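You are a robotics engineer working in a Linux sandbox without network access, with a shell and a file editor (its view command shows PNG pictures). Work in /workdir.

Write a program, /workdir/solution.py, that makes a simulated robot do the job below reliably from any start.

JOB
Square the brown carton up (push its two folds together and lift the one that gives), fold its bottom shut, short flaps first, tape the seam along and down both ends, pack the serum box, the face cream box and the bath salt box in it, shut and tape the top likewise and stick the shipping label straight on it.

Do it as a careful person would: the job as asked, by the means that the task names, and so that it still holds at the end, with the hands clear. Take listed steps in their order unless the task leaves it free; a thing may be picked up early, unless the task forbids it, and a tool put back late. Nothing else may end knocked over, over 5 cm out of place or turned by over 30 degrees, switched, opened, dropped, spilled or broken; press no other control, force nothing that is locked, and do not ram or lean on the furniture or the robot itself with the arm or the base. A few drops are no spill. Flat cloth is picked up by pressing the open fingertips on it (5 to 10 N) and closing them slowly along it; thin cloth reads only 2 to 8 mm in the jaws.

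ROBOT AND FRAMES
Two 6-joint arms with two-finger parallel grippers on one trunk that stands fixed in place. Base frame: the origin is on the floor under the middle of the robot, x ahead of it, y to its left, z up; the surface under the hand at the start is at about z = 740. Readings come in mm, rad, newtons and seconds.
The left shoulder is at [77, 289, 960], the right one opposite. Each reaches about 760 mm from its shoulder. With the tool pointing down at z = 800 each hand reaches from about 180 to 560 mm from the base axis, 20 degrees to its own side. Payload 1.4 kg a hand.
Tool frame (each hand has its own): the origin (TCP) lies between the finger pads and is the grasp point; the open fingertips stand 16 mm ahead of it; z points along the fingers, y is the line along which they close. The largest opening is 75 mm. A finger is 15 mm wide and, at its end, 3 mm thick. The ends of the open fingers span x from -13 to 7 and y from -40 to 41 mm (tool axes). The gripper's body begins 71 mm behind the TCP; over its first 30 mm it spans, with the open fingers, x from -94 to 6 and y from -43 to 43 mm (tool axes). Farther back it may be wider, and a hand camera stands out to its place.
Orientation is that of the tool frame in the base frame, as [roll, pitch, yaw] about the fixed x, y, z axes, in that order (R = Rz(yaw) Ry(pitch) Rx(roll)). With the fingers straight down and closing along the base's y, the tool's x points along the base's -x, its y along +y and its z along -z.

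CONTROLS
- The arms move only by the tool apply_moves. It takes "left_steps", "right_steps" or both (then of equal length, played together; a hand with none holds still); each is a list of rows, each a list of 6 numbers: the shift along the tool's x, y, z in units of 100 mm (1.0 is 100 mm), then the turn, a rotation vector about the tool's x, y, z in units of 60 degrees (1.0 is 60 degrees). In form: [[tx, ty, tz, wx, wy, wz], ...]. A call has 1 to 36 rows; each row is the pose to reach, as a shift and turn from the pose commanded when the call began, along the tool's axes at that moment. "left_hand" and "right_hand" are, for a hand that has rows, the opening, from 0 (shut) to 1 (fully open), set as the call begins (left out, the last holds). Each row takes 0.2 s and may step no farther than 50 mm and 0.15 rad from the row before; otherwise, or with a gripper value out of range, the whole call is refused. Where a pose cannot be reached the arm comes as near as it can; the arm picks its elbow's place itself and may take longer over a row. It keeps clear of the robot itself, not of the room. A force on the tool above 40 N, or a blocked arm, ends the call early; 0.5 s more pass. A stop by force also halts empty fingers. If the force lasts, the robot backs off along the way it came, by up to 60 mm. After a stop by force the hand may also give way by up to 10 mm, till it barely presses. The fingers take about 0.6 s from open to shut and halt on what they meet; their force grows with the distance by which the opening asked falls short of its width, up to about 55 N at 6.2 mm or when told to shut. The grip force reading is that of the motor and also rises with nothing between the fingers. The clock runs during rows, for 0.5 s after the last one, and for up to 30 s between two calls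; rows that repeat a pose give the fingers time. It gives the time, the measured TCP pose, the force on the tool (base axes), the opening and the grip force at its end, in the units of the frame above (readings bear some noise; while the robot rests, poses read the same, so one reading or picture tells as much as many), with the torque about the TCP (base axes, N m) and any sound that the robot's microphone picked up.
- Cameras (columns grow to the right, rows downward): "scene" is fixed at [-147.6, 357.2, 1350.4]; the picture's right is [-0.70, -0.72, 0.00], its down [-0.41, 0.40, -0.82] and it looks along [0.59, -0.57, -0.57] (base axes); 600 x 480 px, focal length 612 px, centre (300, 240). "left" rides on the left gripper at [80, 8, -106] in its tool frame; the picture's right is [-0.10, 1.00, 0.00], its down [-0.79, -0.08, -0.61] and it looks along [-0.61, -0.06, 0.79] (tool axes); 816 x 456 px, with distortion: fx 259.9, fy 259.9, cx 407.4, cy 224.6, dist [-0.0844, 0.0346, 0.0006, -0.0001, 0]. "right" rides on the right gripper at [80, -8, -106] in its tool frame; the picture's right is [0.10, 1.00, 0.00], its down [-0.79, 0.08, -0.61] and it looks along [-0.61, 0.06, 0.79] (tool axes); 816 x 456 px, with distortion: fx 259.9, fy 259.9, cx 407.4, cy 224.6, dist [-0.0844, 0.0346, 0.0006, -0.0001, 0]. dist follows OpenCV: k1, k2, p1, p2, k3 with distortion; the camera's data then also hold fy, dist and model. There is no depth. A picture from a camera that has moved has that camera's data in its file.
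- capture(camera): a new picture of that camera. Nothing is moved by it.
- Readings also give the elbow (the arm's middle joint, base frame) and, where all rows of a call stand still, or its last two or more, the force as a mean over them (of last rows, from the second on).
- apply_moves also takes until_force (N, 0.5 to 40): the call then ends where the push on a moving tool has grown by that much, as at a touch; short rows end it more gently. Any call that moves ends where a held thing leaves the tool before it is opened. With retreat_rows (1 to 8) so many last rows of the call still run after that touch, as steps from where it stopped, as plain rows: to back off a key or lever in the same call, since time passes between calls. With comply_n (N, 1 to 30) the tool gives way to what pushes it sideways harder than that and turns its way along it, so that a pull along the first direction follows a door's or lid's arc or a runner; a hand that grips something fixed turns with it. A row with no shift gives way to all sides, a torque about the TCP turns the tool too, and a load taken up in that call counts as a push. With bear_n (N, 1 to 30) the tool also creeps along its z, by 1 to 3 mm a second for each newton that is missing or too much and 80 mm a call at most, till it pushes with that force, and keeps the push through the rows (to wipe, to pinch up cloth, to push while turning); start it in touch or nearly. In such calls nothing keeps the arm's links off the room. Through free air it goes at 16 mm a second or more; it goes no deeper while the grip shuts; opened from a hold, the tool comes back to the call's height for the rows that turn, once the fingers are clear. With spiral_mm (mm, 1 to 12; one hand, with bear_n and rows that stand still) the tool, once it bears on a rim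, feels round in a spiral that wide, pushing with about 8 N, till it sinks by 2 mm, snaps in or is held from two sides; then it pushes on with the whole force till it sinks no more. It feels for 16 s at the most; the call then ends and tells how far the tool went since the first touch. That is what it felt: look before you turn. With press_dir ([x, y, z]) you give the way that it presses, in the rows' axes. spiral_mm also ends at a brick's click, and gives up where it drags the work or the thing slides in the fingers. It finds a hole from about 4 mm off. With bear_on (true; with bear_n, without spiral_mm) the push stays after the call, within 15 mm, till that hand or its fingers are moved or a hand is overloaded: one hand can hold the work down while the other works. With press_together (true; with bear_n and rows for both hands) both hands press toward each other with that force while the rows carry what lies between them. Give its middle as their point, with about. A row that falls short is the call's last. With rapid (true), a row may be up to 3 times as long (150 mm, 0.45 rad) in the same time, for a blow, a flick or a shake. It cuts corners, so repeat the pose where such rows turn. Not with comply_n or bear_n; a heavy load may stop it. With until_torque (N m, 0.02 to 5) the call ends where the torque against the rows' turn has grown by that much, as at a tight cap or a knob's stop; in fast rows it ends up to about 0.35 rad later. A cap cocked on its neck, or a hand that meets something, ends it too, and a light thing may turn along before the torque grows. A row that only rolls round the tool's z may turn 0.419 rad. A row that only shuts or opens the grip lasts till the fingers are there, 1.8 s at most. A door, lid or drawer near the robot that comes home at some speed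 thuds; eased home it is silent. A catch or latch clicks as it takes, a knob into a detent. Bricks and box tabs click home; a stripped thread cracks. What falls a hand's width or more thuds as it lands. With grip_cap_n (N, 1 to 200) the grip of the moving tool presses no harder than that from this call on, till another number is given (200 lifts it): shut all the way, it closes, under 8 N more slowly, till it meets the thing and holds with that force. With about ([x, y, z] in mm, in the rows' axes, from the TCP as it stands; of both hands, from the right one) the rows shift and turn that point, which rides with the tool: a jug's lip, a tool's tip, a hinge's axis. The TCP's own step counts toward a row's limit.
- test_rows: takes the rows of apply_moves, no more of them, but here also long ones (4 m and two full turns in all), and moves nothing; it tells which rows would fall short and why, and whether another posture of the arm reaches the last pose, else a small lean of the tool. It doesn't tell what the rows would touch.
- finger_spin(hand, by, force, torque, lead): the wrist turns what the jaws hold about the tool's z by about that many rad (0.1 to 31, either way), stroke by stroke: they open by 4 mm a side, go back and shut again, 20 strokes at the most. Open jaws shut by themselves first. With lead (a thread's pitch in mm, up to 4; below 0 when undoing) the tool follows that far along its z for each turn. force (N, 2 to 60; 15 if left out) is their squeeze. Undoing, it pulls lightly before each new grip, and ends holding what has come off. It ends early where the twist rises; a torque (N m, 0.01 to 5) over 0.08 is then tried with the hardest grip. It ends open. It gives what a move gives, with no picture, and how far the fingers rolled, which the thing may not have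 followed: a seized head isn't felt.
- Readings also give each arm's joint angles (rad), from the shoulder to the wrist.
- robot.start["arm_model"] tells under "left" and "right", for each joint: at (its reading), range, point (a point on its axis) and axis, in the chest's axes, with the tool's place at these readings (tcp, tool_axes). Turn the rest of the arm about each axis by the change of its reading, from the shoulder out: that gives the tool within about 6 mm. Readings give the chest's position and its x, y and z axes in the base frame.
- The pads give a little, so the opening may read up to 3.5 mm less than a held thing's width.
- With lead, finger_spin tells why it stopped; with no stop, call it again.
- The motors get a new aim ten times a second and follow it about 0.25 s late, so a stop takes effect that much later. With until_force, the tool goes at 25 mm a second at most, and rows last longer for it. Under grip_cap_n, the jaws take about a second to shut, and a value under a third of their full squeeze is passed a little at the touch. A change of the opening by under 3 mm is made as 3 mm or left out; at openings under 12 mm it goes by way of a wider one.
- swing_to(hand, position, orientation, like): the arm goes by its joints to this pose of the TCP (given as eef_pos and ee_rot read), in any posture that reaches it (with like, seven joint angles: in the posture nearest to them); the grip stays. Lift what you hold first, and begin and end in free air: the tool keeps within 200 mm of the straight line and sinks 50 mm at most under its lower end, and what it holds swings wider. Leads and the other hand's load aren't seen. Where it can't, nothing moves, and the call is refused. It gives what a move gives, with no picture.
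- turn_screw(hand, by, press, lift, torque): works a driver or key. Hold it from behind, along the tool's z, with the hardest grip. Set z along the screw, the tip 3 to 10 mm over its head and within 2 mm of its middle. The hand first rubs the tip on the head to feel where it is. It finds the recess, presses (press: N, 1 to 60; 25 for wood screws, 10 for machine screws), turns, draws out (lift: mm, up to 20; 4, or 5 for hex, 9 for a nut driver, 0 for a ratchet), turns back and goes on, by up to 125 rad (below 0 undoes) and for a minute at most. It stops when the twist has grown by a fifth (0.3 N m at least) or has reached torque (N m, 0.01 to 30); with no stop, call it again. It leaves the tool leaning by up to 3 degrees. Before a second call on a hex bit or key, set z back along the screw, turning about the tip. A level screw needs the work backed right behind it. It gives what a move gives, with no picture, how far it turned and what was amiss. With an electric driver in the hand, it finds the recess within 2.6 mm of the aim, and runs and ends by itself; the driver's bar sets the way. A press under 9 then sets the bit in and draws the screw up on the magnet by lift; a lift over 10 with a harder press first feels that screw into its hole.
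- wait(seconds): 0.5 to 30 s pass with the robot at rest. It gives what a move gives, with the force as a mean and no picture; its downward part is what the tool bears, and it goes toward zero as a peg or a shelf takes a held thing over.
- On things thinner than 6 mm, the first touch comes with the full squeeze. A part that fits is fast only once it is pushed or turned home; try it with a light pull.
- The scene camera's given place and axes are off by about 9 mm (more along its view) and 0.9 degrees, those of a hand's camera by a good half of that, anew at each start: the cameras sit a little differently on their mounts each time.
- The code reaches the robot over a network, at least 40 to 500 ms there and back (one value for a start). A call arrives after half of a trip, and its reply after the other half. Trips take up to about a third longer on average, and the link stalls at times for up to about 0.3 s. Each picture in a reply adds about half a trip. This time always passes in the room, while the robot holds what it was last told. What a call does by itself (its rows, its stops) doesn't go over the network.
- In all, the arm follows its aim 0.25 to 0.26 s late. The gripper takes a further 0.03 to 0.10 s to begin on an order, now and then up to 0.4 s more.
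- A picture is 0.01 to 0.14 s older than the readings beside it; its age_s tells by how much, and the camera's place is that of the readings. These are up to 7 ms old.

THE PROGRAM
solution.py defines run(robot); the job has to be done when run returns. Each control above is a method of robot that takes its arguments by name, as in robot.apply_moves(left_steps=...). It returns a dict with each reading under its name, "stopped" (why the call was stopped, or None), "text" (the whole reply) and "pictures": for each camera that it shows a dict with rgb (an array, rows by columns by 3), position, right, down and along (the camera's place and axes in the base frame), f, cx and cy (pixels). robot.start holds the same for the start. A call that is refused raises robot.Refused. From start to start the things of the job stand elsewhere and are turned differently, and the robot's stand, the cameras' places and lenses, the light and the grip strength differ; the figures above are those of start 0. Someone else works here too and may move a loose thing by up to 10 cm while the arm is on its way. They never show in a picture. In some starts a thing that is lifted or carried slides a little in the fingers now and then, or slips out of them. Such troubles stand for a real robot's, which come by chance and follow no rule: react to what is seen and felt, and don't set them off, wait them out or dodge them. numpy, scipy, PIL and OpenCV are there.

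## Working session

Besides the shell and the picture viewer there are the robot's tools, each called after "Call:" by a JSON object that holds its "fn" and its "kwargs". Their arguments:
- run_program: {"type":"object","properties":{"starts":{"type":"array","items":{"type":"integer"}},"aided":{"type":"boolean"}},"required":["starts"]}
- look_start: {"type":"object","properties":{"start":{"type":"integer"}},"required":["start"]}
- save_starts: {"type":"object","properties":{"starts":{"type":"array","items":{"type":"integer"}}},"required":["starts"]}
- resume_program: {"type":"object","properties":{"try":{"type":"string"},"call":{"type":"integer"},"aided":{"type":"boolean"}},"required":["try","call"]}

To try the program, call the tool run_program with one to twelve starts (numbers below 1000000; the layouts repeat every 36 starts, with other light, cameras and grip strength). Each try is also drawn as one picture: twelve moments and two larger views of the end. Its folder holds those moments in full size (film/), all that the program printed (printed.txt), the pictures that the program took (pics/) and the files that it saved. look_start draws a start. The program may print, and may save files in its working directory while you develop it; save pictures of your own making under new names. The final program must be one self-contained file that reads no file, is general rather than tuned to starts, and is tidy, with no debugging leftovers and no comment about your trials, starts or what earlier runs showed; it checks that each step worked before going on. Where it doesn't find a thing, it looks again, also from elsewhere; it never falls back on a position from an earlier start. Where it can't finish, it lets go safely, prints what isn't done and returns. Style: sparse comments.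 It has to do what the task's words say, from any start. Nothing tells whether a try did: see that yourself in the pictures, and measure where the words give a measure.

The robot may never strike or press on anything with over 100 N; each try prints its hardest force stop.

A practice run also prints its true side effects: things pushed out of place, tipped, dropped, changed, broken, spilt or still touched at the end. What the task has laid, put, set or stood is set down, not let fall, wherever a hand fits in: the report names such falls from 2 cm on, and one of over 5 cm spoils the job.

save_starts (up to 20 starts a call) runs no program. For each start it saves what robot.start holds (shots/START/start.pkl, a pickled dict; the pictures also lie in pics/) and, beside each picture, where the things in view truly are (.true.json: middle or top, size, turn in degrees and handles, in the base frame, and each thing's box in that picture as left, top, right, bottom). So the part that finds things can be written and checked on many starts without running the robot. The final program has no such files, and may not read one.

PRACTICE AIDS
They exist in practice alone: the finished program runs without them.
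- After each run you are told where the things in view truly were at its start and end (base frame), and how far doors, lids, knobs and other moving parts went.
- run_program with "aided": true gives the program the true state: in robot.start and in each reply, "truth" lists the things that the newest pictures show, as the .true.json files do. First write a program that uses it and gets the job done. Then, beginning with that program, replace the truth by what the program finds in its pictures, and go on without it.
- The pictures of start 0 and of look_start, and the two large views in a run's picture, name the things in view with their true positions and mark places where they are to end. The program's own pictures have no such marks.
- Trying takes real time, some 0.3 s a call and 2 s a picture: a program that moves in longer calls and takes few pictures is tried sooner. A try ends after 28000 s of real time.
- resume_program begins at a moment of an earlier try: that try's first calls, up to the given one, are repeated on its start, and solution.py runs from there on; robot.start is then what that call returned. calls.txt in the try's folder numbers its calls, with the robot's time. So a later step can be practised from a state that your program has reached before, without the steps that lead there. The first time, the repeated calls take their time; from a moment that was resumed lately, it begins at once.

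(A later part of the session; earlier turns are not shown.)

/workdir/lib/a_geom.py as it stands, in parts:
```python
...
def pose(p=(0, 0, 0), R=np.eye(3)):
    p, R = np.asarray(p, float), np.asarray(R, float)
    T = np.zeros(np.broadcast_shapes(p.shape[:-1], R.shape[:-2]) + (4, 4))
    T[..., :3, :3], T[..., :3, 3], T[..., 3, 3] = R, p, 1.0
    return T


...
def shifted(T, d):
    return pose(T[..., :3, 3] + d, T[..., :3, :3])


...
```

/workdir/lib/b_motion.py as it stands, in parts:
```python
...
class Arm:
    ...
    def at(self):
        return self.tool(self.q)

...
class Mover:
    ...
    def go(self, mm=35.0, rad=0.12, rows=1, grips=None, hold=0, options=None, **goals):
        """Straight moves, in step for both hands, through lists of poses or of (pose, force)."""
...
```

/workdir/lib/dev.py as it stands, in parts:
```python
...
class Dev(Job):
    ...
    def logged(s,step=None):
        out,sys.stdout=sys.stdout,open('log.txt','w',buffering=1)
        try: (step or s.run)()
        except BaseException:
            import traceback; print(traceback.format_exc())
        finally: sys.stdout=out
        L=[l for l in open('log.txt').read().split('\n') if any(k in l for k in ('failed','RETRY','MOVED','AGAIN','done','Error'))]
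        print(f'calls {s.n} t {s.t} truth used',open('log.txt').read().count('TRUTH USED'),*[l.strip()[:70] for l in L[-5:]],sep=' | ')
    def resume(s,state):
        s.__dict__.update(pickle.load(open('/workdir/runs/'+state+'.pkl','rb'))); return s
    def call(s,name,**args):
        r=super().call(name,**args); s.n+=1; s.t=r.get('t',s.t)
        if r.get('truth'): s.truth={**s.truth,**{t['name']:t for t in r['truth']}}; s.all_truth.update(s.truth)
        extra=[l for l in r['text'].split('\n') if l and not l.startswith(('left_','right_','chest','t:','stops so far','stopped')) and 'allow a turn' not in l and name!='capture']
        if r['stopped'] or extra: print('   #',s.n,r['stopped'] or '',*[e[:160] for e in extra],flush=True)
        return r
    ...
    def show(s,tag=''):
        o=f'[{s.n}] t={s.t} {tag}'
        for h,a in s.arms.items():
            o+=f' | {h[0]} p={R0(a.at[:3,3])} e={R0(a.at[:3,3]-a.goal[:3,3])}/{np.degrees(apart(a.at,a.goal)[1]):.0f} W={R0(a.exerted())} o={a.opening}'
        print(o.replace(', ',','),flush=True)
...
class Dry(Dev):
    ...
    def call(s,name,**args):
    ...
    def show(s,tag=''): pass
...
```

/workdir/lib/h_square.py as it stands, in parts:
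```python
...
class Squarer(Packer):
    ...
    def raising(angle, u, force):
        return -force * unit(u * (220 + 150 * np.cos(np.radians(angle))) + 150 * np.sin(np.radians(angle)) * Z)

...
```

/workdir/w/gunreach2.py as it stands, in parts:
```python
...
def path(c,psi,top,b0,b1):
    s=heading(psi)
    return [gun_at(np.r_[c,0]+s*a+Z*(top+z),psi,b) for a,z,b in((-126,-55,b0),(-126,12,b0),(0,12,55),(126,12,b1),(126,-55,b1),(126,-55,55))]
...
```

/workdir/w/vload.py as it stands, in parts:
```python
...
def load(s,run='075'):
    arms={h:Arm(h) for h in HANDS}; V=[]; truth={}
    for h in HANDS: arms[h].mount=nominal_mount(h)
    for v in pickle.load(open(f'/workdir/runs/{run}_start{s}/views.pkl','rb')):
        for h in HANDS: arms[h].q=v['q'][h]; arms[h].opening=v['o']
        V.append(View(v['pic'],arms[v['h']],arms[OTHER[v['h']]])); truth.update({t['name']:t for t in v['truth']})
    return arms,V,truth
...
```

```bash
cd /workdir; cat lib/g_pack.py lib/i_label.py lib/j_job.py
```

```text
from f_turn import *


# ---------------------------------------------------------------- the boxes

# Each box's turn and its way down as (height over the floor, across the carton, lean). The short flaps need both ends free.
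PACKED = {"bath salt box": (180, [(198, 8, 20), (143, 16, 24), (93, 28, 26), (22, 37, 26), (0, 38, 26)]),
          "face cream box": (180, [(198, -5, 12), (143, -10, 6), (93, -16, 2), (30, -19, 0), (0, -12, 0)]),
          "serum box": (-90, [(198, -5, 0), (143, -5, 0), (93, -5, 0), (63, -5, 0), (41, -5, 0)])}
FLOOR = TABLE + 7


def box_grasps(size, tilts, leans=(0,), offsets=(0,)):
    """Tool poses round the box's middle, closing across its width."""
    turns = (0, 90, 180, 270) if size[0] == size[1] else (0, 180)
    grid = grid_of(turns, tilts, leans, offsets)
    turn, tilt, lean, offset = grid.T
    T = pose(np.outer(offset, X) + (size[2] / 2 - 3) * Z, rot(X, lean) @ rot(Y, tilt) @ frame(-Z, X))
    return pose(R=rot(Z, turn)) @ T, grid


def box_balls(size):
    r = min(size[1], size[2]) / 2
    return np.array([[x, y, 0, r * 1.15] for x in np.linspace(-1, 1, 3) * (size[0] / 2 - r) for y in (r - size[1] / 2, size[1] / 2 - r)])


def box_at(name, p):
    return placed(p, TABLE + SIZES[name][2] / 2)


def gape(name, spare=22):
    return min(SIZES[name][1] + spare, 75)


class Packer(Turner):
    def pick_ways(self, hand, name, places, G, boxes):
        T = (box_at(name, places)[..., None, :, :] @ G).reshape(-1, 4, 4)
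        w = Ways(self.arms[hand], np.stack([T @ pose([0, 0, -55]), T], 1), gape(name), len(T))
        return w.clear("room", boxes, 10)

    def packing(self, name, c):
        """Grasps of a box and, for each, the right hand's best way down into the carton."""
        size, (turn, way) = SIZES[name], PACKED[name]
        G, grid = box_grasps(size, (-10, -5, 0, 5, 10), offsets=(8, 16) if turn < 0 else (-8, 0, 8))
        keys = []
        for height, across, lean in way:
            R = rot(c.u, lean) @ rot(Z, c.yaw + turn)
            keys.append(pose(np.r_[c.point(0, across)[:2], FLOOR + height + np.abs(R[2]) @ size / 2], R))
        w = Ways(self.right, np.array(keys)[None] @ (pose(R=rot(Z, -grid[:, 0])) @ G)[:, None], gape(name, 9))
        w.bonus = -0.01 * np.abs(grid[w.index][:, [1, 3]]).sum(1)
        w.clear("carton", c.parts(), 7)
        return G[w.index], w

    def pack_plan(self, name):
        G, into = self.packing(name, self.carton)
        w = self.pick_ways("right", name, self.places[name], G, self.around(name))
        w.margins["into"] = 1.3 + 2 * (into.score()[w.index] - into.score().max())
        w.prune()
        trace('pack', name, w, (into, w.index[0]))  #D
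        return w.margin(), G[w.index[0]], into.T[w.index[0]]

    def restow(self, name, zones, urge):
        """Moves a box to a spot outside the zones; urge is how much it counts that the right hand can pack it from there."""
        size, now, boxes = SIZES[name], self.places[name], self.around(name)
        P = grid_of(np.arange(self.edge + 50, 560, 25), np.arange(-90, self.leftmost + 130, 25), range(0, 90 if size[0] == size[1] else 180, 30))
        balls = moved_balls(box_at(name, P), box_balls(size))
        gap = np.minimum(clearance(balls, boxes[1:]), clearance(balls, zones) + 18)
        P, gap = P[gap > min(18, gap.max() - 1)], gap[gap > min(18, gap.max() - 1)]
        upright = self.carton or Carton(self.stand, ON_BOTTOM, F=-10, B=-10)
        G, into = self.packing(name, upright)
        G = G[into.score() > into.score().max() - 0.02][:4]
        later = self.pick_ways("right", name, P, G, self.room(name, "flat carton") + upright.bulk()).by_group(len(P), len(G))
        worth = urge * (later > 0.7) * np.minimum(later, 1.2) + np.minimum(gap, 40) / 100 - np.linalg.norm((P - now)[:, :2], axis=1) / 1000
        order = np.argsort(-worth)[:60]
        P, worth = np.r_[P[order], P[order] + 180 * Z], np.tile(worth[order], 2)
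        G, grid = box_grasps(size, (0, 15, 30, 45), (-12, 0, 12), (0,) if size[0] < 80 else (-15, 0, 15))
        level = pose(G[:, :3, 3], rot(Z, grid[:, 0]) @ rot(X, -grid[:, 2]) @ rot(Z, -grid[:, 0]) @ G[:, :3, :3])
        plans = []
        for hand in HANDS:
            up = self.pick_ways(hand, name, now, G, boxes)
            up.bonus = -np.abs(grid[up.index]) @ [0, 0.004, 0.03, 0.005]
            up.prune(8)
            down = self.pick_ways(hand, name, P, level[up.index], boxes)
            i, j = np.divmod(down.index, len(up.index))
            down.margins["pick"], down.bonus = up.margin(j), up.bonus[j] + worth[i]
            i, j = divmod(down.prune().index[0], len(up.index))
            plans.append((down.score()[0] - 9 * (down.margin() < 0), down, G[up.index[j]], P[i]))
        _, down, grasp, spot = max(plans, key=lambda plan: plan[0])
        hand, (above, T) = down.arm.hand, down.best()
        trace('restow', name, hand, spot)  #D
        self.pick(hand, name, grasp)
        self.travel(self.around(), **{hand: shifted(T, 45 * Z)})
        self.let_go(hand, name, [above, shifted(T, 14 * Z), T], 22)
        self.places[name] = spot

    def pick(self, hand, name, grasp):
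        arm, size, at = self.arms[hand], SIZES[name], lambda: box_at(name, self.places[name]) @ grasp
        self.approach(name, lambda: self.reach(hand, at() @ pose([0, 0, -55]), gape(name)), [hand], 16)
        T, D = at(), inv(grasp)
        self.go(mm=20, **{hand: [T @ pose([0, 0, -40]), T]})
        width = self.grip(hand, 12, 6)
        self.show('grip')  #D
        if abs(width - size[1] + 1) > 6:
            raise Failed(f"the {name} is not in the hand")
        arm.hold(moved_balls(D, box_balls(size)), 1.0, D[:3, 3])
        arm.width, self.carried = size[1], (arm, name, T, self.places.pop(name))
        self.go(mm=25, **{hand: shifted(T, 50 * Z)})

    def let_go(self, hand, name, path, spare):
        arm = self.arms[hand]
        self.go(mm=16, **{hand: list(path[1:-1])})
        self.go(mm=8, hold=1, **{hand: (path[-1], -2 * Z)})
        self.show('down')  #D
        if arm.at[2, 3] > path[-1][2, 3] + 16:
            self.go(mm=22, **{hand: list(path[-2::-1])})
            raise Failed(f"the {name} does not go down")
        arm.release()
        self.carried = None
        self.ungrip(hand, gape(name, spare), 3, **{hand: path[-1]})
        self.go(mm=22, **{hand: list(path[-2::-1])})

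    def box_check(self, name):
        """After a mishap with a box: puts it back, or finds it if it has left the hand."""
        if self.carried:
            (arm, _, T, place), self.carried = self.carried, None
            if arm.opening > SIZES[name][1] - 8:
                self.go(**{arm.hand: shifted(arm.at, np.clip(self.carton.rim + 135 - arm.at[2, 3], 0, 200) * Z if self.over_carton(arm) else 0)})
                self.travel(self.around(), **{arm.hand: shifted(T, 45 * Z)})
                self.let_go(arm.hand, name, [T @ pose([0, 0, -55]), shifted(T, 14 * Z), T], 22)
                self.places[name] = place
                return
            arm.release()
            if self.over_carton(arm):
                return
            self.places[name] = np.r_[arm.at[:2, 3], place[2]]
        if name in self.places:
            self.locate(name)

    def over_carton(self, arm):
        c = self.carton
        return c and (np.abs((arm.at[:3, 3] - c.point(0, 0)) @ np.c_[c.u, c.v]) < [105, 70]).all()

    def clear_away(self, zones):
        blocks = lambda name: clearance(moved_balls(box_at(name, self.places[name]), box_balls(SIZES[name])), zones) < -4
        for name in sorted(SIZES, key=lambda name: -self.places[name][1]):
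            self.persist(lambda: self.restow(name, zones, 0.8), lambda: (self.carried or blocks(name)) and self.box_check(name),
                         lambda: not blocks(name))

    def pack(self, name):
        def act():
            self.centre()
            if self.pack_plan(name)[0] < 0.55:
                self.restow(name, [], 3.0)
            _, grasp, path = self.pack_plan(name)
            self.pick("right", name, grasp)
            self.travel(self.around(), right=path[0])
            self.let_go("right", name, path, 9)

        def review():
            self.box_check(name)
            self.track()

        self.persist(act, review, lambda: name not in self.places, 5)
from h_square import *


# ---------------------------------------------------------------- the label

# The fingers' way as (ahead, up): off the feeder from the label's free end, and down onto the flap from the carton's middle.
PEEL = np.array([(0, 1), (-10, 21), (-40, 51), (-100, 71)], float)
LAY = np.array([(-42, 97), (-42, 60), (-52, 37), (-57, 22), (-85, 18), (-120, 42)], float)
LABEL_BESIDE = 37.0
LABEL_GRASPS = grid_of((22, 16), (-45, -30, -15, 0, 15, 30, 45), (1, -1))


class Labeller(Squarer):
    def label_poses(self, start, way, keys):
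        pitch, twist, flip = LABEL_GRASPS.T
        side = np.cross(Z, way)
        R = frame(rot(side, pitch) @ way, flip[:, None] * side) @ rot(Y, twist)
        return pose(start + keys[:, :1] * way + keys[:, 1:] * Z, R[:, None])

    def peel_poses(self):
        p = self.places["label"]
        T = self.label_poses(put(placed(p), [-59, 0, 76]), heading(p[2]), PEEL)
        return np.concatenate([T[:, :1] @ pose([0, 0, -50]), T], 1)

    def lay_label(self):
        """Peels the label off its feeder and lays it along the far flap, its hanging end first."""
        c = self.carton
        lay = self.label_poses(c.point(0, LABEL_BESIDE), c.u, LAY)
        w = Ways(self.left, np.concatenate([self.peel_poses(), lay], 1), 26)
        w.bonus = np.abs(LABEL_GRASPS[w.index]) @ [0.03, -0.008, 0]
        w.clear("room", TOP + c.bulk(), 12, slice(5)).clear("things", self.things("label"), 12, slice(5)).best()
        lay, peel = lay[w.index[0]], lambda: self.peel_poses()[w.index[0]]
        self.approach("label", lambda: self.reach("left", peel()[0], 26), ["left"], 16)
        self.go(mm=12, hold=1, left=[peel()[0], peel()[1]])
        self.grip("left", 200, 3)
        self.show('label pinched')  #D
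        self.go(mm=8, left=list(peel()[2:]))
        self.left.hold(np.array([[x, 0, z, 30.0] for x in (-20, 20) for z in (50, 100)]))
        try:
            self.go(left=shifted(self.left.goal, 50 * Z))
            self.travel(self.around(), left=lay[0])
            self.go(mm=8, hold=1, left=list(lay[1:4]))
            self.show('label down')  #D
        finally:
            self.left.release()
        self.go(grips=dict(left=14), hold=2)
        self.go(mm=8, left=list(lay[4:]))

    def find_label(self):
        """The label's place on the carton, if it lies there."""
        c, shape = self.carton, label_shape(ON_BOTTOM - TABLE + 2, 0.0)
        views = self.sight(corners(*c.bulk()[0], 0), rise=70)
        plain = [v.filtered("plain") for v in views]
        p, score = search(plain, shape, np.r_[c.point(0, LABEL_BESIDE)[:2], c.yaw], 70, 45, 1)[0]
        p, share, _ = fit(plain, shape.model, p, shape.spread)
        trace('label on carton', (p[:2] - c.centre) @ np.c_[c.u, c.v][:2], p[2] - c.yaw, share, score)  #D
        self.label_place = p if share > 0.3 and score > 0.5 else None

    def press_label(self):
        points = put(placed(self.label_place, ON_BOTTOM + 2), [[x, 0, 0] for x in (42, 0, -42)])
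        ways = [Ways(arm, fingertip_paths(points, np.tile(Z, (3, 1)), facing=0.7)) for arm in self.arms.values()]
        for w in ways:
            w.bonus = -w.T[:, 0, 2, 2]
            w.slope([self.carton.bulk()[0]] * 3, range(3)).clear("room", self.room(), 25)
        w = max(ways, key=lambda w: w.score()[0])
        hand, keys = w.arm.hand, w.best()
        self.reach(hand, shifted(keys[0], 30 * Z), 0)
        for T in keys:
            self.go(mm=12, rows=2, **{hand: [shifted(T, 18 * Z), T, (T, -7 * Z), (T, -7 * Z), T, shifted(T, 18 * Z)]})

    def label(self):
        def review():
            self.find_label()
            if self.label_place is None:
                self.locate("label")

        self.label_place = None
        self.persist(self.lay_label, review, lambda: self.label_place is not None, 3)
        self.persist(self.press_label, self.find_label)
from i_label import *


# ---------------------------------------------------------------- the job

class Job(Labeller):
    carried = None

    def pack_all(self):
        self.open_wide()
        for name in PACKED:
            self.pack(name)

    def steps(self):
        return [("finding the things", self.survey),
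                ("squaring the carton up", self.square_up),
                ("folding its bottom shut", self.fold_flaps),
                ("taping its bottom", self.tape),
                ("turning it upright", self.turn_over),
                ("packing the boxes", self.pack_all),
                ("folding its top shut", self.fold_flaps),
                ("taping its top", self.tape),
                ("sticking the label on", self.label)]

    def tidy_up(self):
        """Sets down what the hands hold, puts the gun back and takes the hands away."""
        chores = [("setting the box down", lambda: self.carried and self.box_check(self.carried[1])),
                  ("laying the tape gun down", lambda: len(self.right.held) and (self.back_off(), self.drop_check())),
                  ("putting the tape gun back", lambda: hasattr(self, "gun_home") and self.return_gun()),
                  ("clearing the hands", lambda: self.travel(self.around(), **{h: resting_pose(h) for h in HANDS}))]
        return [name for name, chore in chores if not self.works(name, chore)]

    def works(self, name, step):
        try:
            trace('=====', name)  #D
            step()
            return True
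        except (Failed, self.robot.Refused) as why:
            print(f"{name} failed: {why}")
            return False

    def run(self):
        steps = self.steps()
        while steps and self.works(*steps[0]):
            steps.pop(0)
        if steps:
            self.works("letting go", self.withdraw)
        undone = [name for name, _ in steps] + self.tidy_up()
        print("not done: " + ", ".join(undone) if undone else "done")


def run(robot):
    Job(robot).run()
```

```bash
cd /workdir; cat lib/dev.py; cat w/dryall.sh w/lg.sh w/ed.py w/lload.py w/t_trk.py w/t_show.py w/t_pack.py; cat solution.py
```

```text
"""Development-only helpers: logging, truth comparison, dry runs."""
import sys, pickle, time, os, zlib
sys.path.insert(0,'/workdir/w')
from j_job import *
np.set_printoptions(precision=1,suppress=True,linewidth=200)
TRUE={"flat carton":("brown carton",0),"gun":("red tape gun",0),"label":("shipping label",90),**{n:(n,0) for n in SIZES}}
R1=lambda x: np.round(np.asarray(x,float),1).tolist()
R0=lambda x: np.round(np.asarray(x,float)).astype(int).tolist()
class Dev(Job):
    fallback=True; n=0; t=0; G=np.eye(4); truth={}; nview=0
    def __init__(s,robot):
        super().__init__(robot); s.all_truth={t['name']:t for t in robot.start.get('truth',[])}; s.t0=time.time()
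    def logged(s,step=None):
        out,sys.stdout=sys.stdout,open('log.txt','w',buffering=1)
        try: (step or s.run)()
        except BaseException:
            import traceback; print(traceback.format_exc())
        finally: sys.stdout=out
        L=[l for l in open('log.txt').read().split('\n') if any(k in l for k in ('failed','RETRY','MOVED','AGAIN','done','Error'))]
        print(f'calls {s.n} t {s.t} truth used',open('log.txt').read().count('TRUTH USED'),*[l.strip()[:70] for l in L[-5:]],sep=' | ')
    def resume(s,state):
        s.__dict__.update(pickle.load(open('/workdir/runs/'+state+'.pkl','rb'))); return s
    def call(s,name,**args):
        r=super().call(name,**args); s.n+=1; s.t=r.get('t',s.t)
        if r.get('truth'): s.truth={**s.truth,**{t['name']:t for t in r['truth']}}; s.all_truth.update(s.truth)
        extra=[l for l in r['text'].split('\n') if l and not l.startswith(('left_','right_','chest','t:','stops so far','stopped')) and 'allow a turn' not in l and name!='capture']
        if r['stopped'] or extra: print('   #',s.n,r['stopped'] or '',*[e[:160] for e in extra],flush=True)
        return r
    def works(s,name,step):
        print(f'[{s.n}] t={s.t} real={time.time()-s.t0:.0f} cpu={time.process_time():.0f}',end=''); s.save(); return super().works(name,step)
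    def save(s):
        if not isinstance(s,Dry): pickle.dump({k:v for k,v in s.__dict__.items() if k not in('robot',)},open(f'state{s.n}.pkl','wb'))
    def look(s,*hands):
        s.truth={}; return super().look(*hands)
    def log(s,kind,views,**more):
        V=[]
        for v in views:
            d=copy.copy(v.__dict__); d['png']=cv2.imencode('.png',d.pop('rgb'))[1]; d.pop('log'); d.pop('free'); V.append(d)
        pickle.dump(dict(kind=kind,views=V,truth=s.truth,G=s.G,things=s.things(),places=s.places,carton=s.carton,**more),open(f'log{s.n}_{kind}.pkl','wb')); s.save()
    def true_place(s,name,truth=None):
        n,d=TRUE[name]; t=(truth or s.truth).get(n)
        if t: return np.r_[put(s.G,t['centre'])[:2],t['yaw']+d+bearing(s.G[:,0])]
    def surveyed(s,found,views):
        N=[n for n in found if s.true_place(n,s.all_truth) is not None and n!='gun' and is_sure(n,*found[n][1:])]
        if len(N)>1:
            A=np.array([s.true_place(n,s.all_truth)[:2] for n in N]); B=np.array([found[n][0][:2] for n in N]); a,b=A-A.mean(0),B-B.mean(0)
            th=np.degrees(np.arctan2((a[:,0]*b[:,1]-a[:,1]*b[:,0]).sum(),(a*b).sum()))
            s.G=pose(np.r_[B.mean(0),0],rot(Z,th))@pose(np.r_[-A.mean(0),0]); print('    gauge',R0(B.mean(0)-A.mean(0)),R1(th),'edge',s.edge)
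        for n,f in found.items():
            t=s.true_place(n,s.all_truth); print('   ',n,R0(f[0]),None if t is None else R1(np.r_[(f[0]-t)[:2],wrap(f[0][2]-t[2],SHAPES[n].period)]),np.round(f[1:],2).tolist())
        s.truth=s.all_truth; s.log('survey',views,edge=s.edge,clutter=s.clutter)
    def spotted(s,name,views,span,turn,p,marks,close=False):
        t=s.true_place(name); s.log('spot',views,name=name,span=span,turn=turn,p=p,marks=marks,true=t); e=None
        if t is not None: e=np.r_[(p-t)[:2],wrap(p[2]-t[2],SHAPES[name].period)]
        print(f'[{s.n}] spot',name,span,R0(p),'err',None if e is None else R0(e),np.round(marks,2).tolist(),flush=True)
        if s.fallback and not close and e is not None and (np.abs(e*[1,1,2]).max()>14 or not is_sure(name,*marks)) and np.abs(t-s.places[name])[:2].max()<span:
            print('    TRUTH USED'); return p-e,(1,99,1)
        return p,marks
    def true_carton(s,c=None):
        c=c or s.carton; T=s.truth; end='bottom' if c.rim>900 else 'top'
        fl={k:T.get(f'brown carton {k} {end} flap') for k in('left','right','front','back')}; fl={k:t for k,t in fl.items() if t}
        lg=[k for k in('front','back') if k in fl]; sh=[k for k in('left','right') if k in fl]
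        if not lg or not sh or len(lg)+len(sh)<3: return None
        piv={k:put(s.G,t['pivot']) for k,t in fl.items()}; ax={k:spun(s.G,t['axis']) for k,t in fl.items()}
        mid=np.mean([piv[k] for k in (lg if len(lg)==2 else sh)],0)
        u=unit(piv['left']-piv['right']) if len(sh)==2 else unit(ax[lg[0]]); u=u*np.sign(u@c.u); yaw=bearing(u); v=heading(yaw+90)
        lying=abs(ax[sh[0]][2])>.3; up=Z if lying else v
        w=unit(piv['front']-piv['back']) if len(lg)==2 else unit(ax[sh[0]]); w=w*np.sign(w@up); shear=np.degrees(np.arcsin(w@u))
        ang=dict(c.angle)
        for k in sh: ang['R' if (piv[k]-mid)@u>0 else 'L']=fl[k]['now']
        for k in lg: ang['B' if (piv[k]-mid)@up>0 else 'F']=fl[k]['now']
        if lying!=isinstance(c,Lying): print('    TRUE lying',lying); return None
        if lying: mid=mid+(50.5 if len(lg)==2 else 46.5)*v-76.7*w
        elif abs(mid[2]-c.rim)>12: print('    TRUE rim',mid[2]); return None
        return np.r_[mid[:2],yaw,shear,[ang[k] for k in 'LRFB']]
    def tracked(s,views,span,turn,fits):
        c,share,count=max(fits,key=lambda f:f[1]); p=c.state; t=s.true_carton(c); k=c
        for k in [f[0] for f in fits if t is None and type(f[0])!=type(c)][:1]: t=s.true_carton(k)
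        s.log('track',views,span=span,turn=turn,p=p,marks=(share,count),true=t,found=c,kind_true=k)
        print(f'[{s.n}] t={s.t} track',type(c).__name__,R0(p),'err',None if t is None else R0(p-t),round(share,2),count,len(fits),flush=True)
        if s.fallback and t is not None and (np.abs((p-t)*[1,1,2,2,1,1,1,1]).max()>12 or k is not c):
            print('    TRUTH USED'); return k.at(t),1,99
        return c,share,count
    def confirmed(s,views,p,share,count):
        t=s.true_carton(); s.log('confirm',views,p=p,marks=(share,count),true=t)
        print(f'[{s.n}] confirm',R0((p-s.carton.state)[:3]),round(share,2),count,'true',None if t is None else R0((t-s.carton.state)[:3]),flush=True)
    def show(s,tag=''):
        o=f'[{s.n}] t={s.t} {tag}'
        for h,a in s.arms.items():
            o+=f' | {h[0]} p={R0(a.at[:3,3])} e={R0(a.at[:3,3]-a.goal[:3,3])}/{np.degrees(apart(a.at,a.goal)[1]):.0f} W={R0(a.exerted())} o={a.opening}'
        print(o.replace(', ',','),flush=True)
    def roller(s,tag):
        c=s.carton; d=put(s.right.at,s.right.lever)-c.point(0,0); G=s.right.at@inv(s.grasp)
        print(f'[{s.n}] {tag} roller',round(d@c.u),round(d@c.v),round(d[2]),'beta',round(np.degrees(np.arctan2(-G[2,0],G[:3,0]@c.u))),flush=True)
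class Stub:
    class Refused(Exception): pass
    def __init__(s): s.start=pickle.load(open('/workdir/shots/19/start.pkl','rb'))
class Dry(Dev):
    """no robot: the arms arrive where they're told and the things stay as believed"""
    quiet=True
    def call(s,name,**args):
        s.n+=1
        if name=='apply_moves':
            k=max(len(v) for kk,v in args.items() if kk.endswith('_steps')); s.t=round(s.t+k*.2+.9,1)
            for a in s.arms.values():
                a.q=a.aim; a.opening=a.width
            if s.right.width==0 and s.fake: s.right.opening=s.fake
            if s.left.width==0 and s.fake: s.left.opening=s.fake
        return {'stopped':None,'text':'heard: rip, snap','pictures':{}}
    fake=0
    def pick(s,hand,name,grasp): s.fake=SIZES[name][1]; super().pick(hand,name,grasp); s.fake=0
    def take_gun(s,*g): s.fake=22; super().take_gun(*g); s.fake=0
    def look(s,*hands): s.t+=.5*len(hands); s.nview+=len(hands); return []
    def spot(s,*a,**k): return True
    def glimpse(s,n,*h): s.look(*h); return True
    def track(s,*o): s.sight(corners(*s.carton.bulk()[0],22))
    def track_squared(s): s.track()
    def approach_carton(s,go,hands): go(); s.look(*hands)
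    def find_label(s): s.sight(corners(*s.carton.bulk()[0],0),rise=70); s.label_place=np.r_[s.carton.point(0,37)[:2],s.carton.yaw]
    def show(s,tag=''): pass
    def roller(s,tag): pass
    def survey(s):
        D=pickle.load(open(f'/workdir/w/layout{s.layout}.pkl','rb')); s.places=dict(D['T']); s.edge=D['edge']; s.clutter=D['cl']
        s.places['label'][2]=wrap(s.places['label'][2],180)
        s.travel(UNSEEN,**{h:fk(h,SURVEY[-1]) for h in HANDS})
    def curve(s,*a,**k):
        Q,short=super().curve(*a,**k)
        if short>8: print('    CURVE short',round(float(short)),sys._getframe(2).f_code.co_name,sys._getframe(3).f_code.co_name,sys._getframe(4).f_code.co_name)
        return Q,short
if __name__=='__main__':
    for k in sys.argv[1:]:
        print('######## layout',k); j=Dry(Stub()); j.layout=k; j.run(); print('views',j.nview,'calls',j.n,'t',j.t)
cd /workdir; for k in ${@:-0 1 3 4 6 9 11 17 22 23 30 32}; do python lib/dev.py $k; done > w/dryA.txt 2>&1; grep -E "layout|RETRY|failed|CURVE|flat |views|Error" w/dryA.txt | cut -c1-120 | tr '\n' ' ' | sed 's/######## /\n/g; s/, /,/g; s/  */ /g; s/\.0//g'; echo
d=$(ls -d /workdir/runs/* | tail -1); [ -n "$1" ] && d=/workdir/runs/$1
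grep -v "othe[0-9-]" $d/log.txt | sed -E 's/, /,/g; s/ t=[0-9.]+//; s/; the commanded pose is now the measured one//; s/  +/ /g' | cut -c1-${2:-190}
def sub(f,a,b):
    f='/workdir/lib/'+f; s=open(f).read(); assert s.count(a)==1,(f,a,s.count(a)); open(f,'w').write(s.replace(a,b))
def between(f,a,b,new):
    f='/workdir/lib/'+f; s=open(f).read(); i=s.index(a); j=s.index(b,i) if b else len(s); open(f,'w').write(s[:i]+new+s[j:])
import sys; sys.path.insert(0,'/workdir/lib'); sys.path.insert(0,'/workdir/w')
from dev import *
import glob,re
from vload import draw,crop
from mont import mont
np.set_printoptions(precision=1,suppress=True,linewidth=200)
def lload(f):
    D=pickle.load(open(f,'rb')); V=[]
    for d in D['views']:
        v=View.__new__(View); v.__dict__.update(d); v.rgb=cv2.imdecode(d['png'],1)
        v.log=(2048*cv2.GaussianBlur(np.log(v.rgb+np.float32(8)),(0,0),0.8)).astype(np.int16); v.place(v.T); V.append(v)
    D['views']=V; D['tag']=re.sub(r'.*runs/(\d+)_start(\d+)/log(\d+).*',r'\1_\2@\3',f); return D
def logs(kind,pat='*'):
    return sorted(glob.glob(f'/workdir/runs/{pat}/log*_{kind}.pkl'),key=lambda f:[int(x) for x in re.findall(r'\d+',f)])
from lload import *
from multiprocessing import Pool
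def one(f):
    D=lload(f); c=D['carton']; t=D['true']; t0=time.process_time(); F=[]
    if t is None and 'all' not in os.environ: return
    for g in [c]+c.variants():
        F.append(follow(D['views'],g,110,25,D['things']))
        if F[-1][1]>.72: break
    b,share,count=max(F,key=lambda f:f[1]); e=b.state-(0 if t is None else t)
    bad=np.abs(e*[1,1,2,1.5,1,1,1,1]).max()>9
    return f"{'*' if bad else ' '}{D['tag']} {type(c).__name__[0]} {R0(e)} {share:.2f} {count} {[round(f[1],2) for f in F]} {time.process_time()-t0:.0f}s".replace(', ',',').replace('np.float64','')
if __name__=='__main__':
    cv2.setNumThreads(1)
    R=[r for r in Pool(2).map(one,[f for p in sys.argv[1:] for f in logs('track',p)]) if r]
    print('\n'.join(r for r in R if r[0]=='*' or 'v' in os.environ)); print('good shares',np.sort([float(r.split()[3]) for r in R if r[0]!='*']).round(2).tolist(),len(R))
from lload import *
ims=[];lab=[]
for tag in sys.argv[1:]:
    r,s,n=re.findall(r'\d+',tag); D=lload(glob.glob(f'/workdir/runs/{r}_start{s}/log{n}_*.pkl')[0]); c=D['carton']
    for v in D['views']:
        im=v.rgb[...,::-1].copy(); im[v.free==0]//=2
        if 'raw' not in os.environ:
          for p,col in ((D['true'],(0,255,0)),(D['p'],(0,0,255))):
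            if p is not None: im=draw(v,*(c.model(p) if D['kind']!='spot' else SHAPES[D['name']].model(p)),im=im,col=col)
        ims.append(im[:400,100:716]); lab.append(tag)
mont(ims,2,'a.png',1.0,lab)
import sys; sys.path.insert(0,'/workdir/lib')
from dev import *
j=Dry(Stub()); c=Carton([466,-220,-53],ON_BOTTOM,F=-14,B=-14)
for name,(turn,way) in PACKED.items():
    size=SIZES[name]; print(name)
    for tilt in (-20,-15,-10,-5,0,5,10,15,20):
        o=f'{tilt:4d}'
        for sh in (-24,-16,-8,0,8,16,24):
            G,grid=box_grasps(size,(tilt,),offsets=(8,) if turn<0 else (0,)); G=G[0]
            T=np.array([pose(np.r_[c.point(sh,across)[:2],FLOOR+height+np.abs((R:=rot(c.u,lean)@rot(Z,c.yaw+turn))[2])@size/2],R) for height,across,lean in way])@G
            q,r=j.right.solve(T); B=j.right.balls(q,gape(name,9)); g=np.array([box_gap(B,*b) for b in c.parts()]); k=np.unravel_index(g.argmin(),g.shape)
            o+=f' | {g.min():3.0f} {"LRFBlrfb"[k[0]]}{k[1]}:{k[2]:2d} r{r.min():.1f}'
        print(o)
import sys; sys.path.insert(0,'/workdir/lib')
from dev import *
def run(robot):
    Dev(robot).logged()
```

```bash
cd /workdir; time bash w/dryall.sh 0 4 6 11 23; grep -E "way|pair" w/dryA.txt | awk '{print}' | grep -E "[a-z](-[0-9]|0\.[0-3])" | cut -c1-150 | head -50
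```

```text
layout 0 flat [471,-199,-131] [463,-224,-74] 1.3 views 74 calls 229 t 663 
layout 4 flat [407,-317,-90] [430,-340,-77] 0.8 views 74 calls 232 t 683.5 
layout 6 flat [420,-288,-68] [430,-298,-76] 0.8 views 74 calls 233 t 688.6 
layout 11 flat [468,-340,-116] [471,-332,-79] 1 views 74 calls 231 t 676.6 
layout 23 flat [335,-254,-57] [439,-323,-79] 1.1 views 74 calls 233 t 689.4 
    way left l:reac0.5,trun8.0,slop1.9,arm0.3,gun0.7,room3.4
real	1m15.472s
user	1m13.883s
sys	0m2.275s
```

```bash
cd /workdir; for s in 0 1 4 9 17 23 30 32; do echo "== $s"; grep -E "touch|shove" runs/080_start$s/log.txt | cut -c1-200; done
```

```text
== 0
[63] t=127.4 touch | l p=[441,-93,757] e=[0,12,1]/2 W=[0,-7,-7] o=0.0 | r p=[421,-474,756] e=[-2,13,-3]/3 W=[0,3,1] o=0.0
[65] t=131.4 shove 26 | l p=[441,-92,757] e=[0,2,0]/0 W=[0,-4,-4] o=0.0 | r p=[425,-455,852] e=[1,-12,1]/2 W=[0,6,-1] o=0.0
== 1
[64] t=130.8 touch | l p=[468,-30,754] e=[-2,13,0]/3 W=[1,-8,-7] o=0.0 | r p=[471,-411,756] e=[-3,15,-3]/3 W=[0,2,1] o=0.0
[66] t=134.9 shove 26 | l p=[468,-29,755] e=[0,1,1]/0 W=[0,-4,-5] o=0.0 | r p=[472,-389,850] e=[-1,-11,-1]/2 W=[0,6,-1] o=0.0
== 4
[79] t=169.4 touch | l p=[386,-220,756] e=[-3,8,0]/3 W=[3,-8,-8] o=0.0 | r p=[457,-595,758] e=[-1,7,-1]/1 W=[-1,4,0] o=0.0
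[81] t=174.3 shove 26 | l p=[386,-218,758] e=[0,1,2]/0 W=[1,-4,-5] o=0.0 | r p=[450,-577,853] e=[-1,-13,2]/3 W=[-1,7,-1] o=0.0
[96] t=222.2 touch | l p=[378,-206,756] e=[-3,9,0]/2 W=[2,-7,-8] o=0.0 | r p=[457,-580,758] e=[-2,9,-1]/3 W=[0,3,-1] o=0.0
[98] t=227.1 shove 26 | l p=[379,-205,757] e=[1,1,1]/1 W=[0,-4,-5] o=0.0 | r p=[453,-562,852] e=[2,-14,0]/3 W=[-2,6,0] o=0.0
== 9
[62] t=132.9 touch | l p=[445,12,755] e=[-5,13,0]/3 W=[3,-9,-9] o=0.0 | r p=[550,-356,757] e=[-5,12,-2]/2 W=[-1,3,0] o=0.0
[64] t=137.5 shove 26 | l p=[447,14,756] e=[2,1,1]/0 W=[1,-4,-5] o=0.0 | r p=[545,-336,852] e=[3,-11,0]/2 W=[-1,6,-1] o=0.0
== 17
[44] t=102.3 touch | l p=[384,-123,756] e=[-8,12,1]/4 W=[4,-10,-10] o=0.0 | r p=[575,-456,757] e=[-4,11,-2]/2 W=[-2,3,0] o=0.0
[46] t=107.3 shove 26 | l p=[384,-121,756] e=[0,2,0]/0 W=[2,-4,-5] o=0.0 | r p=[561,-437,853] e=[4,-8,2]/2 W=[-3,5,-1] o=0.0
== 23
[83] t=169.6 touch | l p=[384,-172,756] e=[-7,17,1]/4 W=[3,-10,-10] o=0.0 | r p=[492,-542,757] e=[-4,14,-2]/3 W=[0,3,-1] o=0.0
[85] t=174.7 shove 26 | l p=[386,-170,755] e=[1,2,0]/0 W=[1,-4,-5] o=0.0 | r p=[483,-520,850] e=[0,-8,-1]/2 W=[-2,5,0] o=0.0
== 30
[63] t=116.2 touch | l p=[369,74,754] e=[-5,17,-1]/4 W=[2,-12,-12] o=0.0 | r p=[458,-300,755] e=[-9,14,-4]/3 W=[-1,2,1] o=0.0
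[65] t=120.2 shove 26 | l p=[370,76,754] e=[0,2,0]/0 W=[1,-4,-5] o=0.0 | r p=[460,-279,851] e=[4,-11,0]/2 W=[-2,6,-1] o=0.0
== 32
[106] t=191.0 touch | l p=[512,10,757] e=[-4,10,2]/2 W=[3,-8,-9] o=0.0 | r p=[581,-365,759] e=[0,11,0]/2 W=[-1,3,0] o=0.0
[108] t=194.9 shove 26 | l p=[510,9,758] e=[-1,-1,0]/0 W=[1,-4,-5] o=0.0 | r p=[577,-341,848] e=[3,-7,-3]/1 W=[-1,6,0] o=0.0
```

```bash
cd /workdir; sed -n '/\[79\]/,/\[100\]/p' runs/080_start4/log.txt | cut -c1-220 | grep -v "othe[0-9-]"; sed -n '/\[63\]/,/\[78\]/p' runs/080_start0/log.txt | cut -c1-220 | grep -v "othe[0-9-]"
```

```text
[79] t=169.4 touch | l p=[386,-220,756] e=[-3,8,0]/3 W=[3,-8,-8] o=0.0 | r p=[457,-595,758] e=[-1,7,-1]/1 W=[-1,4,0] o=0.0
[81] t=174.3 shove 26 | l p=[386,-218,758] e=[0,1,2]/0 W=[1,-4,-5] o=0.0 | r p=[450,-577,853] e=[-1,-13,2]/3 W=[-1,7,-1] o=0.0
[83] t=180.8 astride | l p=[385,-217,757] e=[0,3,1]/0 W=[0,-3,-5] o=0.0 | r p=[455,-559,817] e=[-2,-2,1]/0 W=[0,0,-1] o=74.8
[84] t=184.0 99 | l p=[385,-217,756] e=[-1,3,0]/0 W=[0,-2,-5] o=0.0 | r p=[405,-390,876] e=[-23,10,-22]/7 W=[0,0,1] o=74.8
[86] t=188.9 136 | l p=[360,-91,906] e=[-2,1,0]/0 W=[0,0,0] o=0.0 | r p=[398,-337,838] e=[-18,-1,-16]/4 W=[0,0,0] o=74.8
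[91] t=204.6 track Lying [407, -333, -79, 13, 3, 1, 15, 6] err None 0.46 189 4
[91] spot flat carton 130 [410, -331, -78] err [0, 3, 0] [0.53, 144.0, 0.34]
    way left l:reac2.6,trun3.8,room0.9
    way right r:reac1.4,trun5.2,room1.2
[94] spot flat carton 50 [419, -335, -78] err [8, -1, 0] [0.65, 73.0, 0.08]
[96] t=222.2 touch | l p=[378,-206,756] e=[-3,9,0]/2 W=[2,-7,-8] o=0.0 | r p=[457,-580,758] e=[-2,9,-1]/3 W=[0,3,-1] o=0.0
[98] t=227.1 shove 26 | l p=[379,-205,757] e=[1,1,1]/1 W=[0,-4,-5] o=0.0 | r p=[453,-562,852] e=[2,-14,0]/3 W=[-2,6,0] o=0.0
[100] t=233.7 astride | l p=[379,-204,757] e=[1,2,1]/0 W=[0,-2,-4] o=0.0 | r p=[451,-544,816] e=[1,-1,0]/0 W=[0,0,0] o=75.0
[63] t=127.4 touch | l p=[441,-93,757] e=[0,12,1]/2 W=[0,-7,-7] o=0.0 | r p=[421,-474,756] e=[-2,13,-3]/3 W=[0,3,1] o=0.0
[65] t=131.4 shove 26 | l p=[441,-92,757] e=[0,2,0]/0 W=[0,-4,-4] o=0.0 | r p=[425,-455,852] e=[1,-12,1]/2 W=[0,6,-1] o=0.0
[67] t=137.6 astride | l p=[443,-89,757] e=[2,4,0]/0 W=[0,-2,-4] o=0.0 | r p=[426,-438,815] e=[2,-1,0]/0 W=[0,0,0] o=75.1
[68] t=140.5 99 | l p=[445,-86,757] e=[4,7,0]/1 W=[0,-3,-5] o=0.0 | r p=[427,-287,899] e=[-4,-12,2]/2 W=[1,4,-10] o=75.1
[70] t=145.1 136 | l p=[446,39,904] e=[0,3,-3]/1 W=[0,0,0] o=0.0 | r p=[424,-215,854] e=[-9,-3,0]/2 W=[2,1,-8] o=75.1
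[75] t=161.3 track Lying [433, -220, -95, -2, 2, -1, 0, -9] err [-2, -3, 0, 0, 2, -1, 0, -9] 0.69 156 4
    way right r:reac1.8,trun1.9,room4.6
[77] confirm [0, -4, 1] 0.77 49 true [2, 3, 0]
[79] t=182.3 gripped | l p=[298,380,980] e=[-2,0,0]/0 W=[0,0,0] o=0.0 | r p=[338,-210,931] e=[8,1,13]/5 W=[-4,0,-3] o=3.1
[80] t=189.5 stands | l p=[297,381,980] e=[-3,1,0]/0 W=[0,0,0] o=0.0 | r p=[524,-163,982] e=[8,6,8]/3 W=[-1,-1,-4] o=2.9
[85] t=197.4 track Carton [453, -195, -55, 0, 0, -2, 0, -1] err [4, 0, 0, -1, 2, -2, 0, -2] 0.69 147 5
[85] t=197.4 real=468 cpu=67    ===== folding its bottom shut
    pair 46 l:reac3.2,trun8.0,slop1.3,cart1.6,room5.3 r:reac1.4,trun6.1,slop1.5,cart2.3,room8.0
[89] confirm [-1, 1, 0] 0.64 60 true [-4, 0, 0]
[90] t=219.3 spread | l p=[536,-127,987] e=[1,-6,13]/2 W=[3,3,-1] o=0.0 | r p=[366,-254,981] e=[4,4,2]/2 W=[-4,-4,-1] o=0.0
[95] t=227.2 track Carton [453, -201, -59, -2, 2, -1, -9, -13] err [3, 0, 0, 0, 4, -1, -1, -2] 0.63 151 4
    pair 123 l:reac2.0,trun5.6,flap1.8,room4.8 r:reac1.4,trun8.0,flap1.8,room3.2
[98] confirm [0, -2, 0] 0.61 132 true [-3, 0, 0]
[99] t=247.4 in | l p=[367,-128,889] e=[0,-3,1]/1 W=[0,1,-2] o=75.1 | r p=[477,-314,890] e=[-4,1,3]/2 W=[1,-1,-3] o=74.9
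   # 100 stopped in row 2 (left hand): the held thing left the tool; the commanded pose is now the measured one
[103] t=252.1 pinched | l p=[367,-124,885] e=[0,1,-2]/0 W=[0,0,-2] o=17.1 | r p=[480,-314,886] e=[0,1,-2]/0 W=[0,0,-1] o=17.3
[109] t=259.9 track Carton [458, -201, -58, 0, -19, 94, -6, -9] err [7, 0, 0, 0, -113, 0, 2, 2] 0.64 167 4
    TRUTH USED
    way left l:reac0.9,trun1.9,cart0.5,room4.8
[111] confirm [4, 1, 2] 0.83 30 true [0, 0, 0]
[113] t=276.6 flap held | l p=[474,-69,978] e=[1,-1,1]/0 W=[-1,1,0] o=2.5 | r p=[298,-380,979] e=[-2,0,-1]/1 W=[0,0,1] o=0.0
   # 114 stopped in row 21 (left hand): the arm was blocked; the commanded pose is now the measured one
[115] t=282.9 creased | l p=[410,-106,931] e=[0,0,0]/0 W=[0,0,0] o=2.5 | r p=[298,-380,979] e=[-2,0,-1]/1 W=[0,0,1] o=0.0
[121] t=290.6 track Carton [456, -200, -58, 0, 93, 94, -7, 42] err [3, 0, 0, 0, -2, 0, 1, -1] 0.66 178 4
    way left l:reac1.9,trun4.2,cart0.8,room3.3
[123] confirm [-1, -2, 0] 0.82 49 true [-3, 0, 0]
[125] t=306.4 flap held | l p=[332,-160,977] e=[1,-1,-1]/0 W=[0,1,1] o=2.7 | r p=[303,-382,983] e=[3,-2,3]/1 W=[0,0,-1] o=0.0
[127] t=316.6 creased | l p=[421,-115,965] e=[32,7,41]/16 W=[-2,-6,-16] o=2.7 | r p=[303,-381,982] e=[3,-1,2]/1 W=[0,0,-1] o=0.0
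[133] t=324.0 track Carton [464, -205, -60, 2, 85, 94, 33, 42] err [3, -3, 0, -1, -10, 1, 1, -2] 0.68 179 4
    way left l:reac1.4,trun4.4,cart0.9,room3.3
[135] confirm [1, 0, 1] 0.87 28 true [-3, 3, 0]
[137] t=339.7 flap held | l p=[374,-138,968] e=[-1,-1,0]/0 W=[-1,1,0] o=2.5 | r p=[301,-381,983] e=[1,-1,3]/1 W=[0,0,-2] o=0.0
[139] t=348.6 creased | l p=[399,-123,921] e=[0,0,-2]/1 W=[0,0,-11] o=2.5 | r p=[301,-382,982] e=[1,-2,2]/1 W=[0,0,-1] o=0.0
[145] t=357.4 track Carton [468, -199, -60, 2, 93, 92, 43, 44] err [4, 0, 0, 0, -2, -1, -2, 1] 0.66 169 4
[145] t=357.4 real=764 cpu=114    ===== taping its bottom
[147] spot gun 50 [325, -752, 10] err [3, -3, 0] [0.63, 33.0, 0.47]
[149] t=373.6 gun gripped | l p=[298,379,980] e=[-2,-1,0]/1 W=[0,0,0] o=0.0 | r p=[283,-780,770] e=[9,-2,8]/1 W=[0,-1,-1] o=21.8
    way left l:reac2.1,trun8.0,gun1.9,room6.8
[152] confirm [-1, 0, -1] 0.79 52 true [-4, 0, 0]
[154] t=382.5 held | l p=[423,-132,931] e=[-5,1,-4]/1 W=[0,0,-14] o=27.2 | r p=[285,-785,853] e=[11,-7,11]/2 W=[-1,0,0] o=21.8
[156] up roller 71 3 7 beta 92
[157] over roller 42 -12 5 beta 88
    RETRY the tape does not take
[168] t=415.3 track Carton [466, -201, -60, 3, 94, 94, 52, 54] err [3, -1, 0, 0, 0, 0, -1, 1] 0.72 163 2
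[170] spot gun 50 [327, -762, 9] err [3, -2, 1] [0.63, 41.0, 0.51]
[172] t=428.0 gun gripped | l p=[299,380,980] e=[-1,0,0]/0 W=[0,0,0] o=0.0 | r p=[283,-791,769] e=[8,-4,7]/1 W=[0,-1,-1] o=21.8
    way left l:reac2.1,trun8.0,gun1.9,room6.8
[175] confirm [-1, 2, 0] 0.81 55 true [-3, 1, 0]
[177] t=436.5 held | l p=[421,-130,932] e=[-6,4,-3]/2 W=[1,-1,-15] o=26.1 | r p=[286,-793,855] e=[11,-5,13]/2 W=[0,0,-1] o=21.8
[179] up roller 73 5 7 beta 91
   # 180  heard: rip
[180] over roller 42 -11 5 beta 88
    way left l:reac3.1,trun8.0,gun-0.2,slop2.4,room5.0
    RETRY the hand cannot get there
   # 184  heard: snap
[191] t=469.4 track Carton [464, -200, -59, 3, 94, 94, 87, 88] err [2, -1, 0, 1, 0, 0, -4, -2] 0.65 163 4
[193] spot gun 50 [323, -770, 10] err [4, -4, 1] [0.64, 40.0, 0.48]
[195] t=485.5 gun gripped | l p=[299,380,980] e=[-1,0,0]/0 W=[0,0,0] o=0.0 | r p=[280,-798,770] e=[9,-2,8]/1 W=[0,-1,-1] o=21.8
    way left l:reac2.3,trun8.0,gun1.9,room6.8
[198] confirm [1, 0, 0] 0.68 55 true [-2, 1, 0]
[200] t=494.1 held | l p=[413,-124,932] e=[-12,10,-3]/3 W=[2,-3,-16] o=26.3 | r p=[283,-804,868] e=[11,-8,26]/3 W=[3,-1,-2] o=21.8
[202] up roller 74 6 6 beta 91
   # 203  heard: rip
[203] over roller 41 -12 4 beta 89
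    way left l:reac3.4,trun8.0,gun-0.1,slop2.4,room5.1
    RETRY the hand cannot get there
   # 207  heard: snap
[214] t=527.2 track Carton [468, -203, -59, 2, 94, 94, 87, 88] err [3, 0, 0, 0, 0, 0, -4, -2] 0.65 162 4
[216] spot gun 50 [319, -779, 10] err [4, -4, 1] [0.65, 40.0, 0.47]
[218] t=540.9 gun gripped | l p=[298,380,980] e=[-2,0,0]/0 W=[0,0,0] o=0.0 | r p=[277,-809,770] e=[10,-4,8]/1 W=[1,-2,-2] o=21.8
   # 219  right hand out of reach, approached as far as the arm can: row 5 (row 5: the arm can't take that pose from this posture; short by 19.0 mm and 0.0 rad)
    RETRY a pose is out of reach
[231] t=559.4 track Carton [467, -203, -59, 3, 94, 94, 87, 88] err [3, 1, 0, 0, 0, 0, -4, -2] 0.69 161 4
taping its bottom failed: it did not work in several tries
[231] t=559.4 real=1188 cpu=146    ===== letting go
[233] t=570.9 real=1201 cpu=146    ===== setting the box down
[233] t=570.9 real=1201 cpu=146    ===== laying the tape gun down
[233] t=570.9 real=1201 cpu=146    ===== putting the tape gun back
    way right r:reac2.9,trun8.0,room10.0
[235] spot gun 50 [313, -780, 10] err [4, -4, 1] [0.67, 34.0, 0.87]
[237] t=579.3 gun gripped | l p=[300,379,980] e=[0,-1,0]/0 W=[0,0,0] o=14.0 | r p=[264,-807,768] e=[2,0,6]/0 W=[0,-2,-2] o=22.0
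[244] spot gun 50 [418, -676, -21] err [2, -4, 1] [0.65, 38.0, 0.8]
[244] t=588.4 real=1233 cpu=146    ===== clearing the hands
not done: taping its bottom, turning it upright, packing the boxes, folding its top shut, taping its top, sticking the label on
```

```bash
cd /workdir; ls runs/080_start4/state*.pkl | tr '\n' ' '; sed -n '76,82p' runs/080_start4/calls.txt | cut -c1-200; python - <<'E'
import pickle,glob
import sys; sys.path.insert(0,'/workdir/lib')
from dev import *
D=pickle.load(open('runs/080_start4/log91_track.pkl','rb'))
for k,t in D['truth'].items():
    if 'brown' in k: print(k,{a:b for a,b in t.items() if a not in('name','box','boxes')})
E
```

```text
runs/080_start4/state0.pkl runs/080_start4/state108.pkl runs/080_start4/state112.pkl runs/080_start4/state115.pkl runs/080_start4/state118.pkl runs/080_start4/state121.pkl runs/080_start4/state130.pkl runs/080_start4/state132.pkl runs/080_start4/state134.pkl runs/080_start4/state145.pkl runs/080_start4/state28.pkl runs/080_start4/state30.pkl runs/080_start4/state39.pkl runs/080_start4/state41.pkl runs/080_start4/state45.pkl runs/080_start4/state48.pkl runs/080_start4/state59.pkl runs/080_start4/state65.pkl runs/080_start4/state68.pkl runs/080_start4/state74.pkl runs/080_start4/state77.pkl runs/080_start4/state91.pkl runs/080_start4/state94.pkl 76 165.5 s capture
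77 165.9 s capture
78 167.7 s apply_moves
79 169.4 s apply_moves
80 171.0 s apply_moves
81 174.3 s apply_moves
82 178.9 s apply_moves
brown carton {'centre': [426.0, -328.0, 742.0], 'size': [220.0, 101.0, 4.0], 'yaw': -77.0, 'tilt': 0, 'foot_top_z': [740.0, 744.0]}
brown carton inside {'top': [383.0, -338.0, 819.0], 'size': [208.0, 138.0], 'yaw': -77.0}
brown carton left bottom flap {'centre': [336.0, -313.0, 748.0], 'handles': [[312.0, -343.0, 749.0]], 'moves': 'turns', 'axis': [0.22, -0.97, 0.03], 'pivot': [373.0, -304.0, 748.0], 'now': 0.2, 'shut_open': [90.0, 0.0]}
brown carton left wall {'centre': [419.0, -294.0, 748.0], 'moves': 'turns', 'axis': [-0.98, -0.22, 0.0], 'pivot': [435.0, -367.0, 749.0], 'now': 2.0, 'shut_open': [90.0, 0.0]}
brown carton front bottom flap {'centre': [340.0, -348.0, 742.0], 'handles': [[303.0, -319.0, 742.0]], 'moves': 'turns', 'axis': [-0.22, 0.98, 0.0], 'pivot': [377.0, -339.0, 742.0], 'now': 0.0, 'shut_open': [90.0, 0.0]}
```

```bash
cd /workdir; cat > solution.py <<'E'
import sys; sys.path.insert(0,'/workdir/lib')
from dev import *
class Done(BaseException): pass
class E(Dev):
    def wall(s,tag):
        s.truth={}; s.call('capture',camera='scene'); w=s.truth.get('brown carton left wall',{}); b=s.truth.get('brown carton',{})
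        s.show(f"{tag} wall {w.get('now')} z {b.get('centre',[0]*3)[2]} tilt {b.get('tilt')} d={np.linalg.norm(s.left.at[:3,3]-s.right.at[:3,3]):.1f}")
    def approach(s,name,go,hands,slack=0): pass
    def crack(self, back, lifted, u):
        self.wall('touch')
        fold = pose(self.right.at[:3, 3], lifted(0)[:3, :3])
        slip = (fold[:3, 3] - lifted(0)[:3, 3]) @ u * u
        backing = lambda force: (back, force * u - (4 + force / 8) * Z)
        shove = lambda force, lift: (shifted(fold, lift * Z), (0.5 + force * lift / 370) * Z - force * u)
        self.go(rows=2, left=[backing(8), backing(13)], right=[shove(8, 8), shove(13, 18)])
        self.wall('13')
        for peak in (26, 30, 33):
            steps = [(0.75 * peak, 22), (peak, 27), (peak, 33), (12, 38)]
            self.go(mm=20, left=[backing(force) for force, _ in steps], right=[shove(*step) for step in steps])
            self.wall(f'peak {peak}')
            self.go(mm=20, left=[backing(8), backing(8)], right=[(shifted(lifted(a), slip), self.raising(a, u, 8)) for a in (24, 40)])
            self.wall('40')
            self.go(mm=20, left=[backing(6)], right=[(shifted(lifted(a), slip), self.raising(a, u, 5)) for a in (55,)])
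            self.wall('55')
            if self.truth['brown carton left wall']['now']>35: raise Done
            self.go(rows=3, left=backing(13), right=shove(13, 18))
        raise Done
def run(robot):
    j=E(robot).resume('080_start4/state77')
    for a in j.arms.values(): a.gripping=False
    j.logged(j.square)
E
```

```text
(no output)
```

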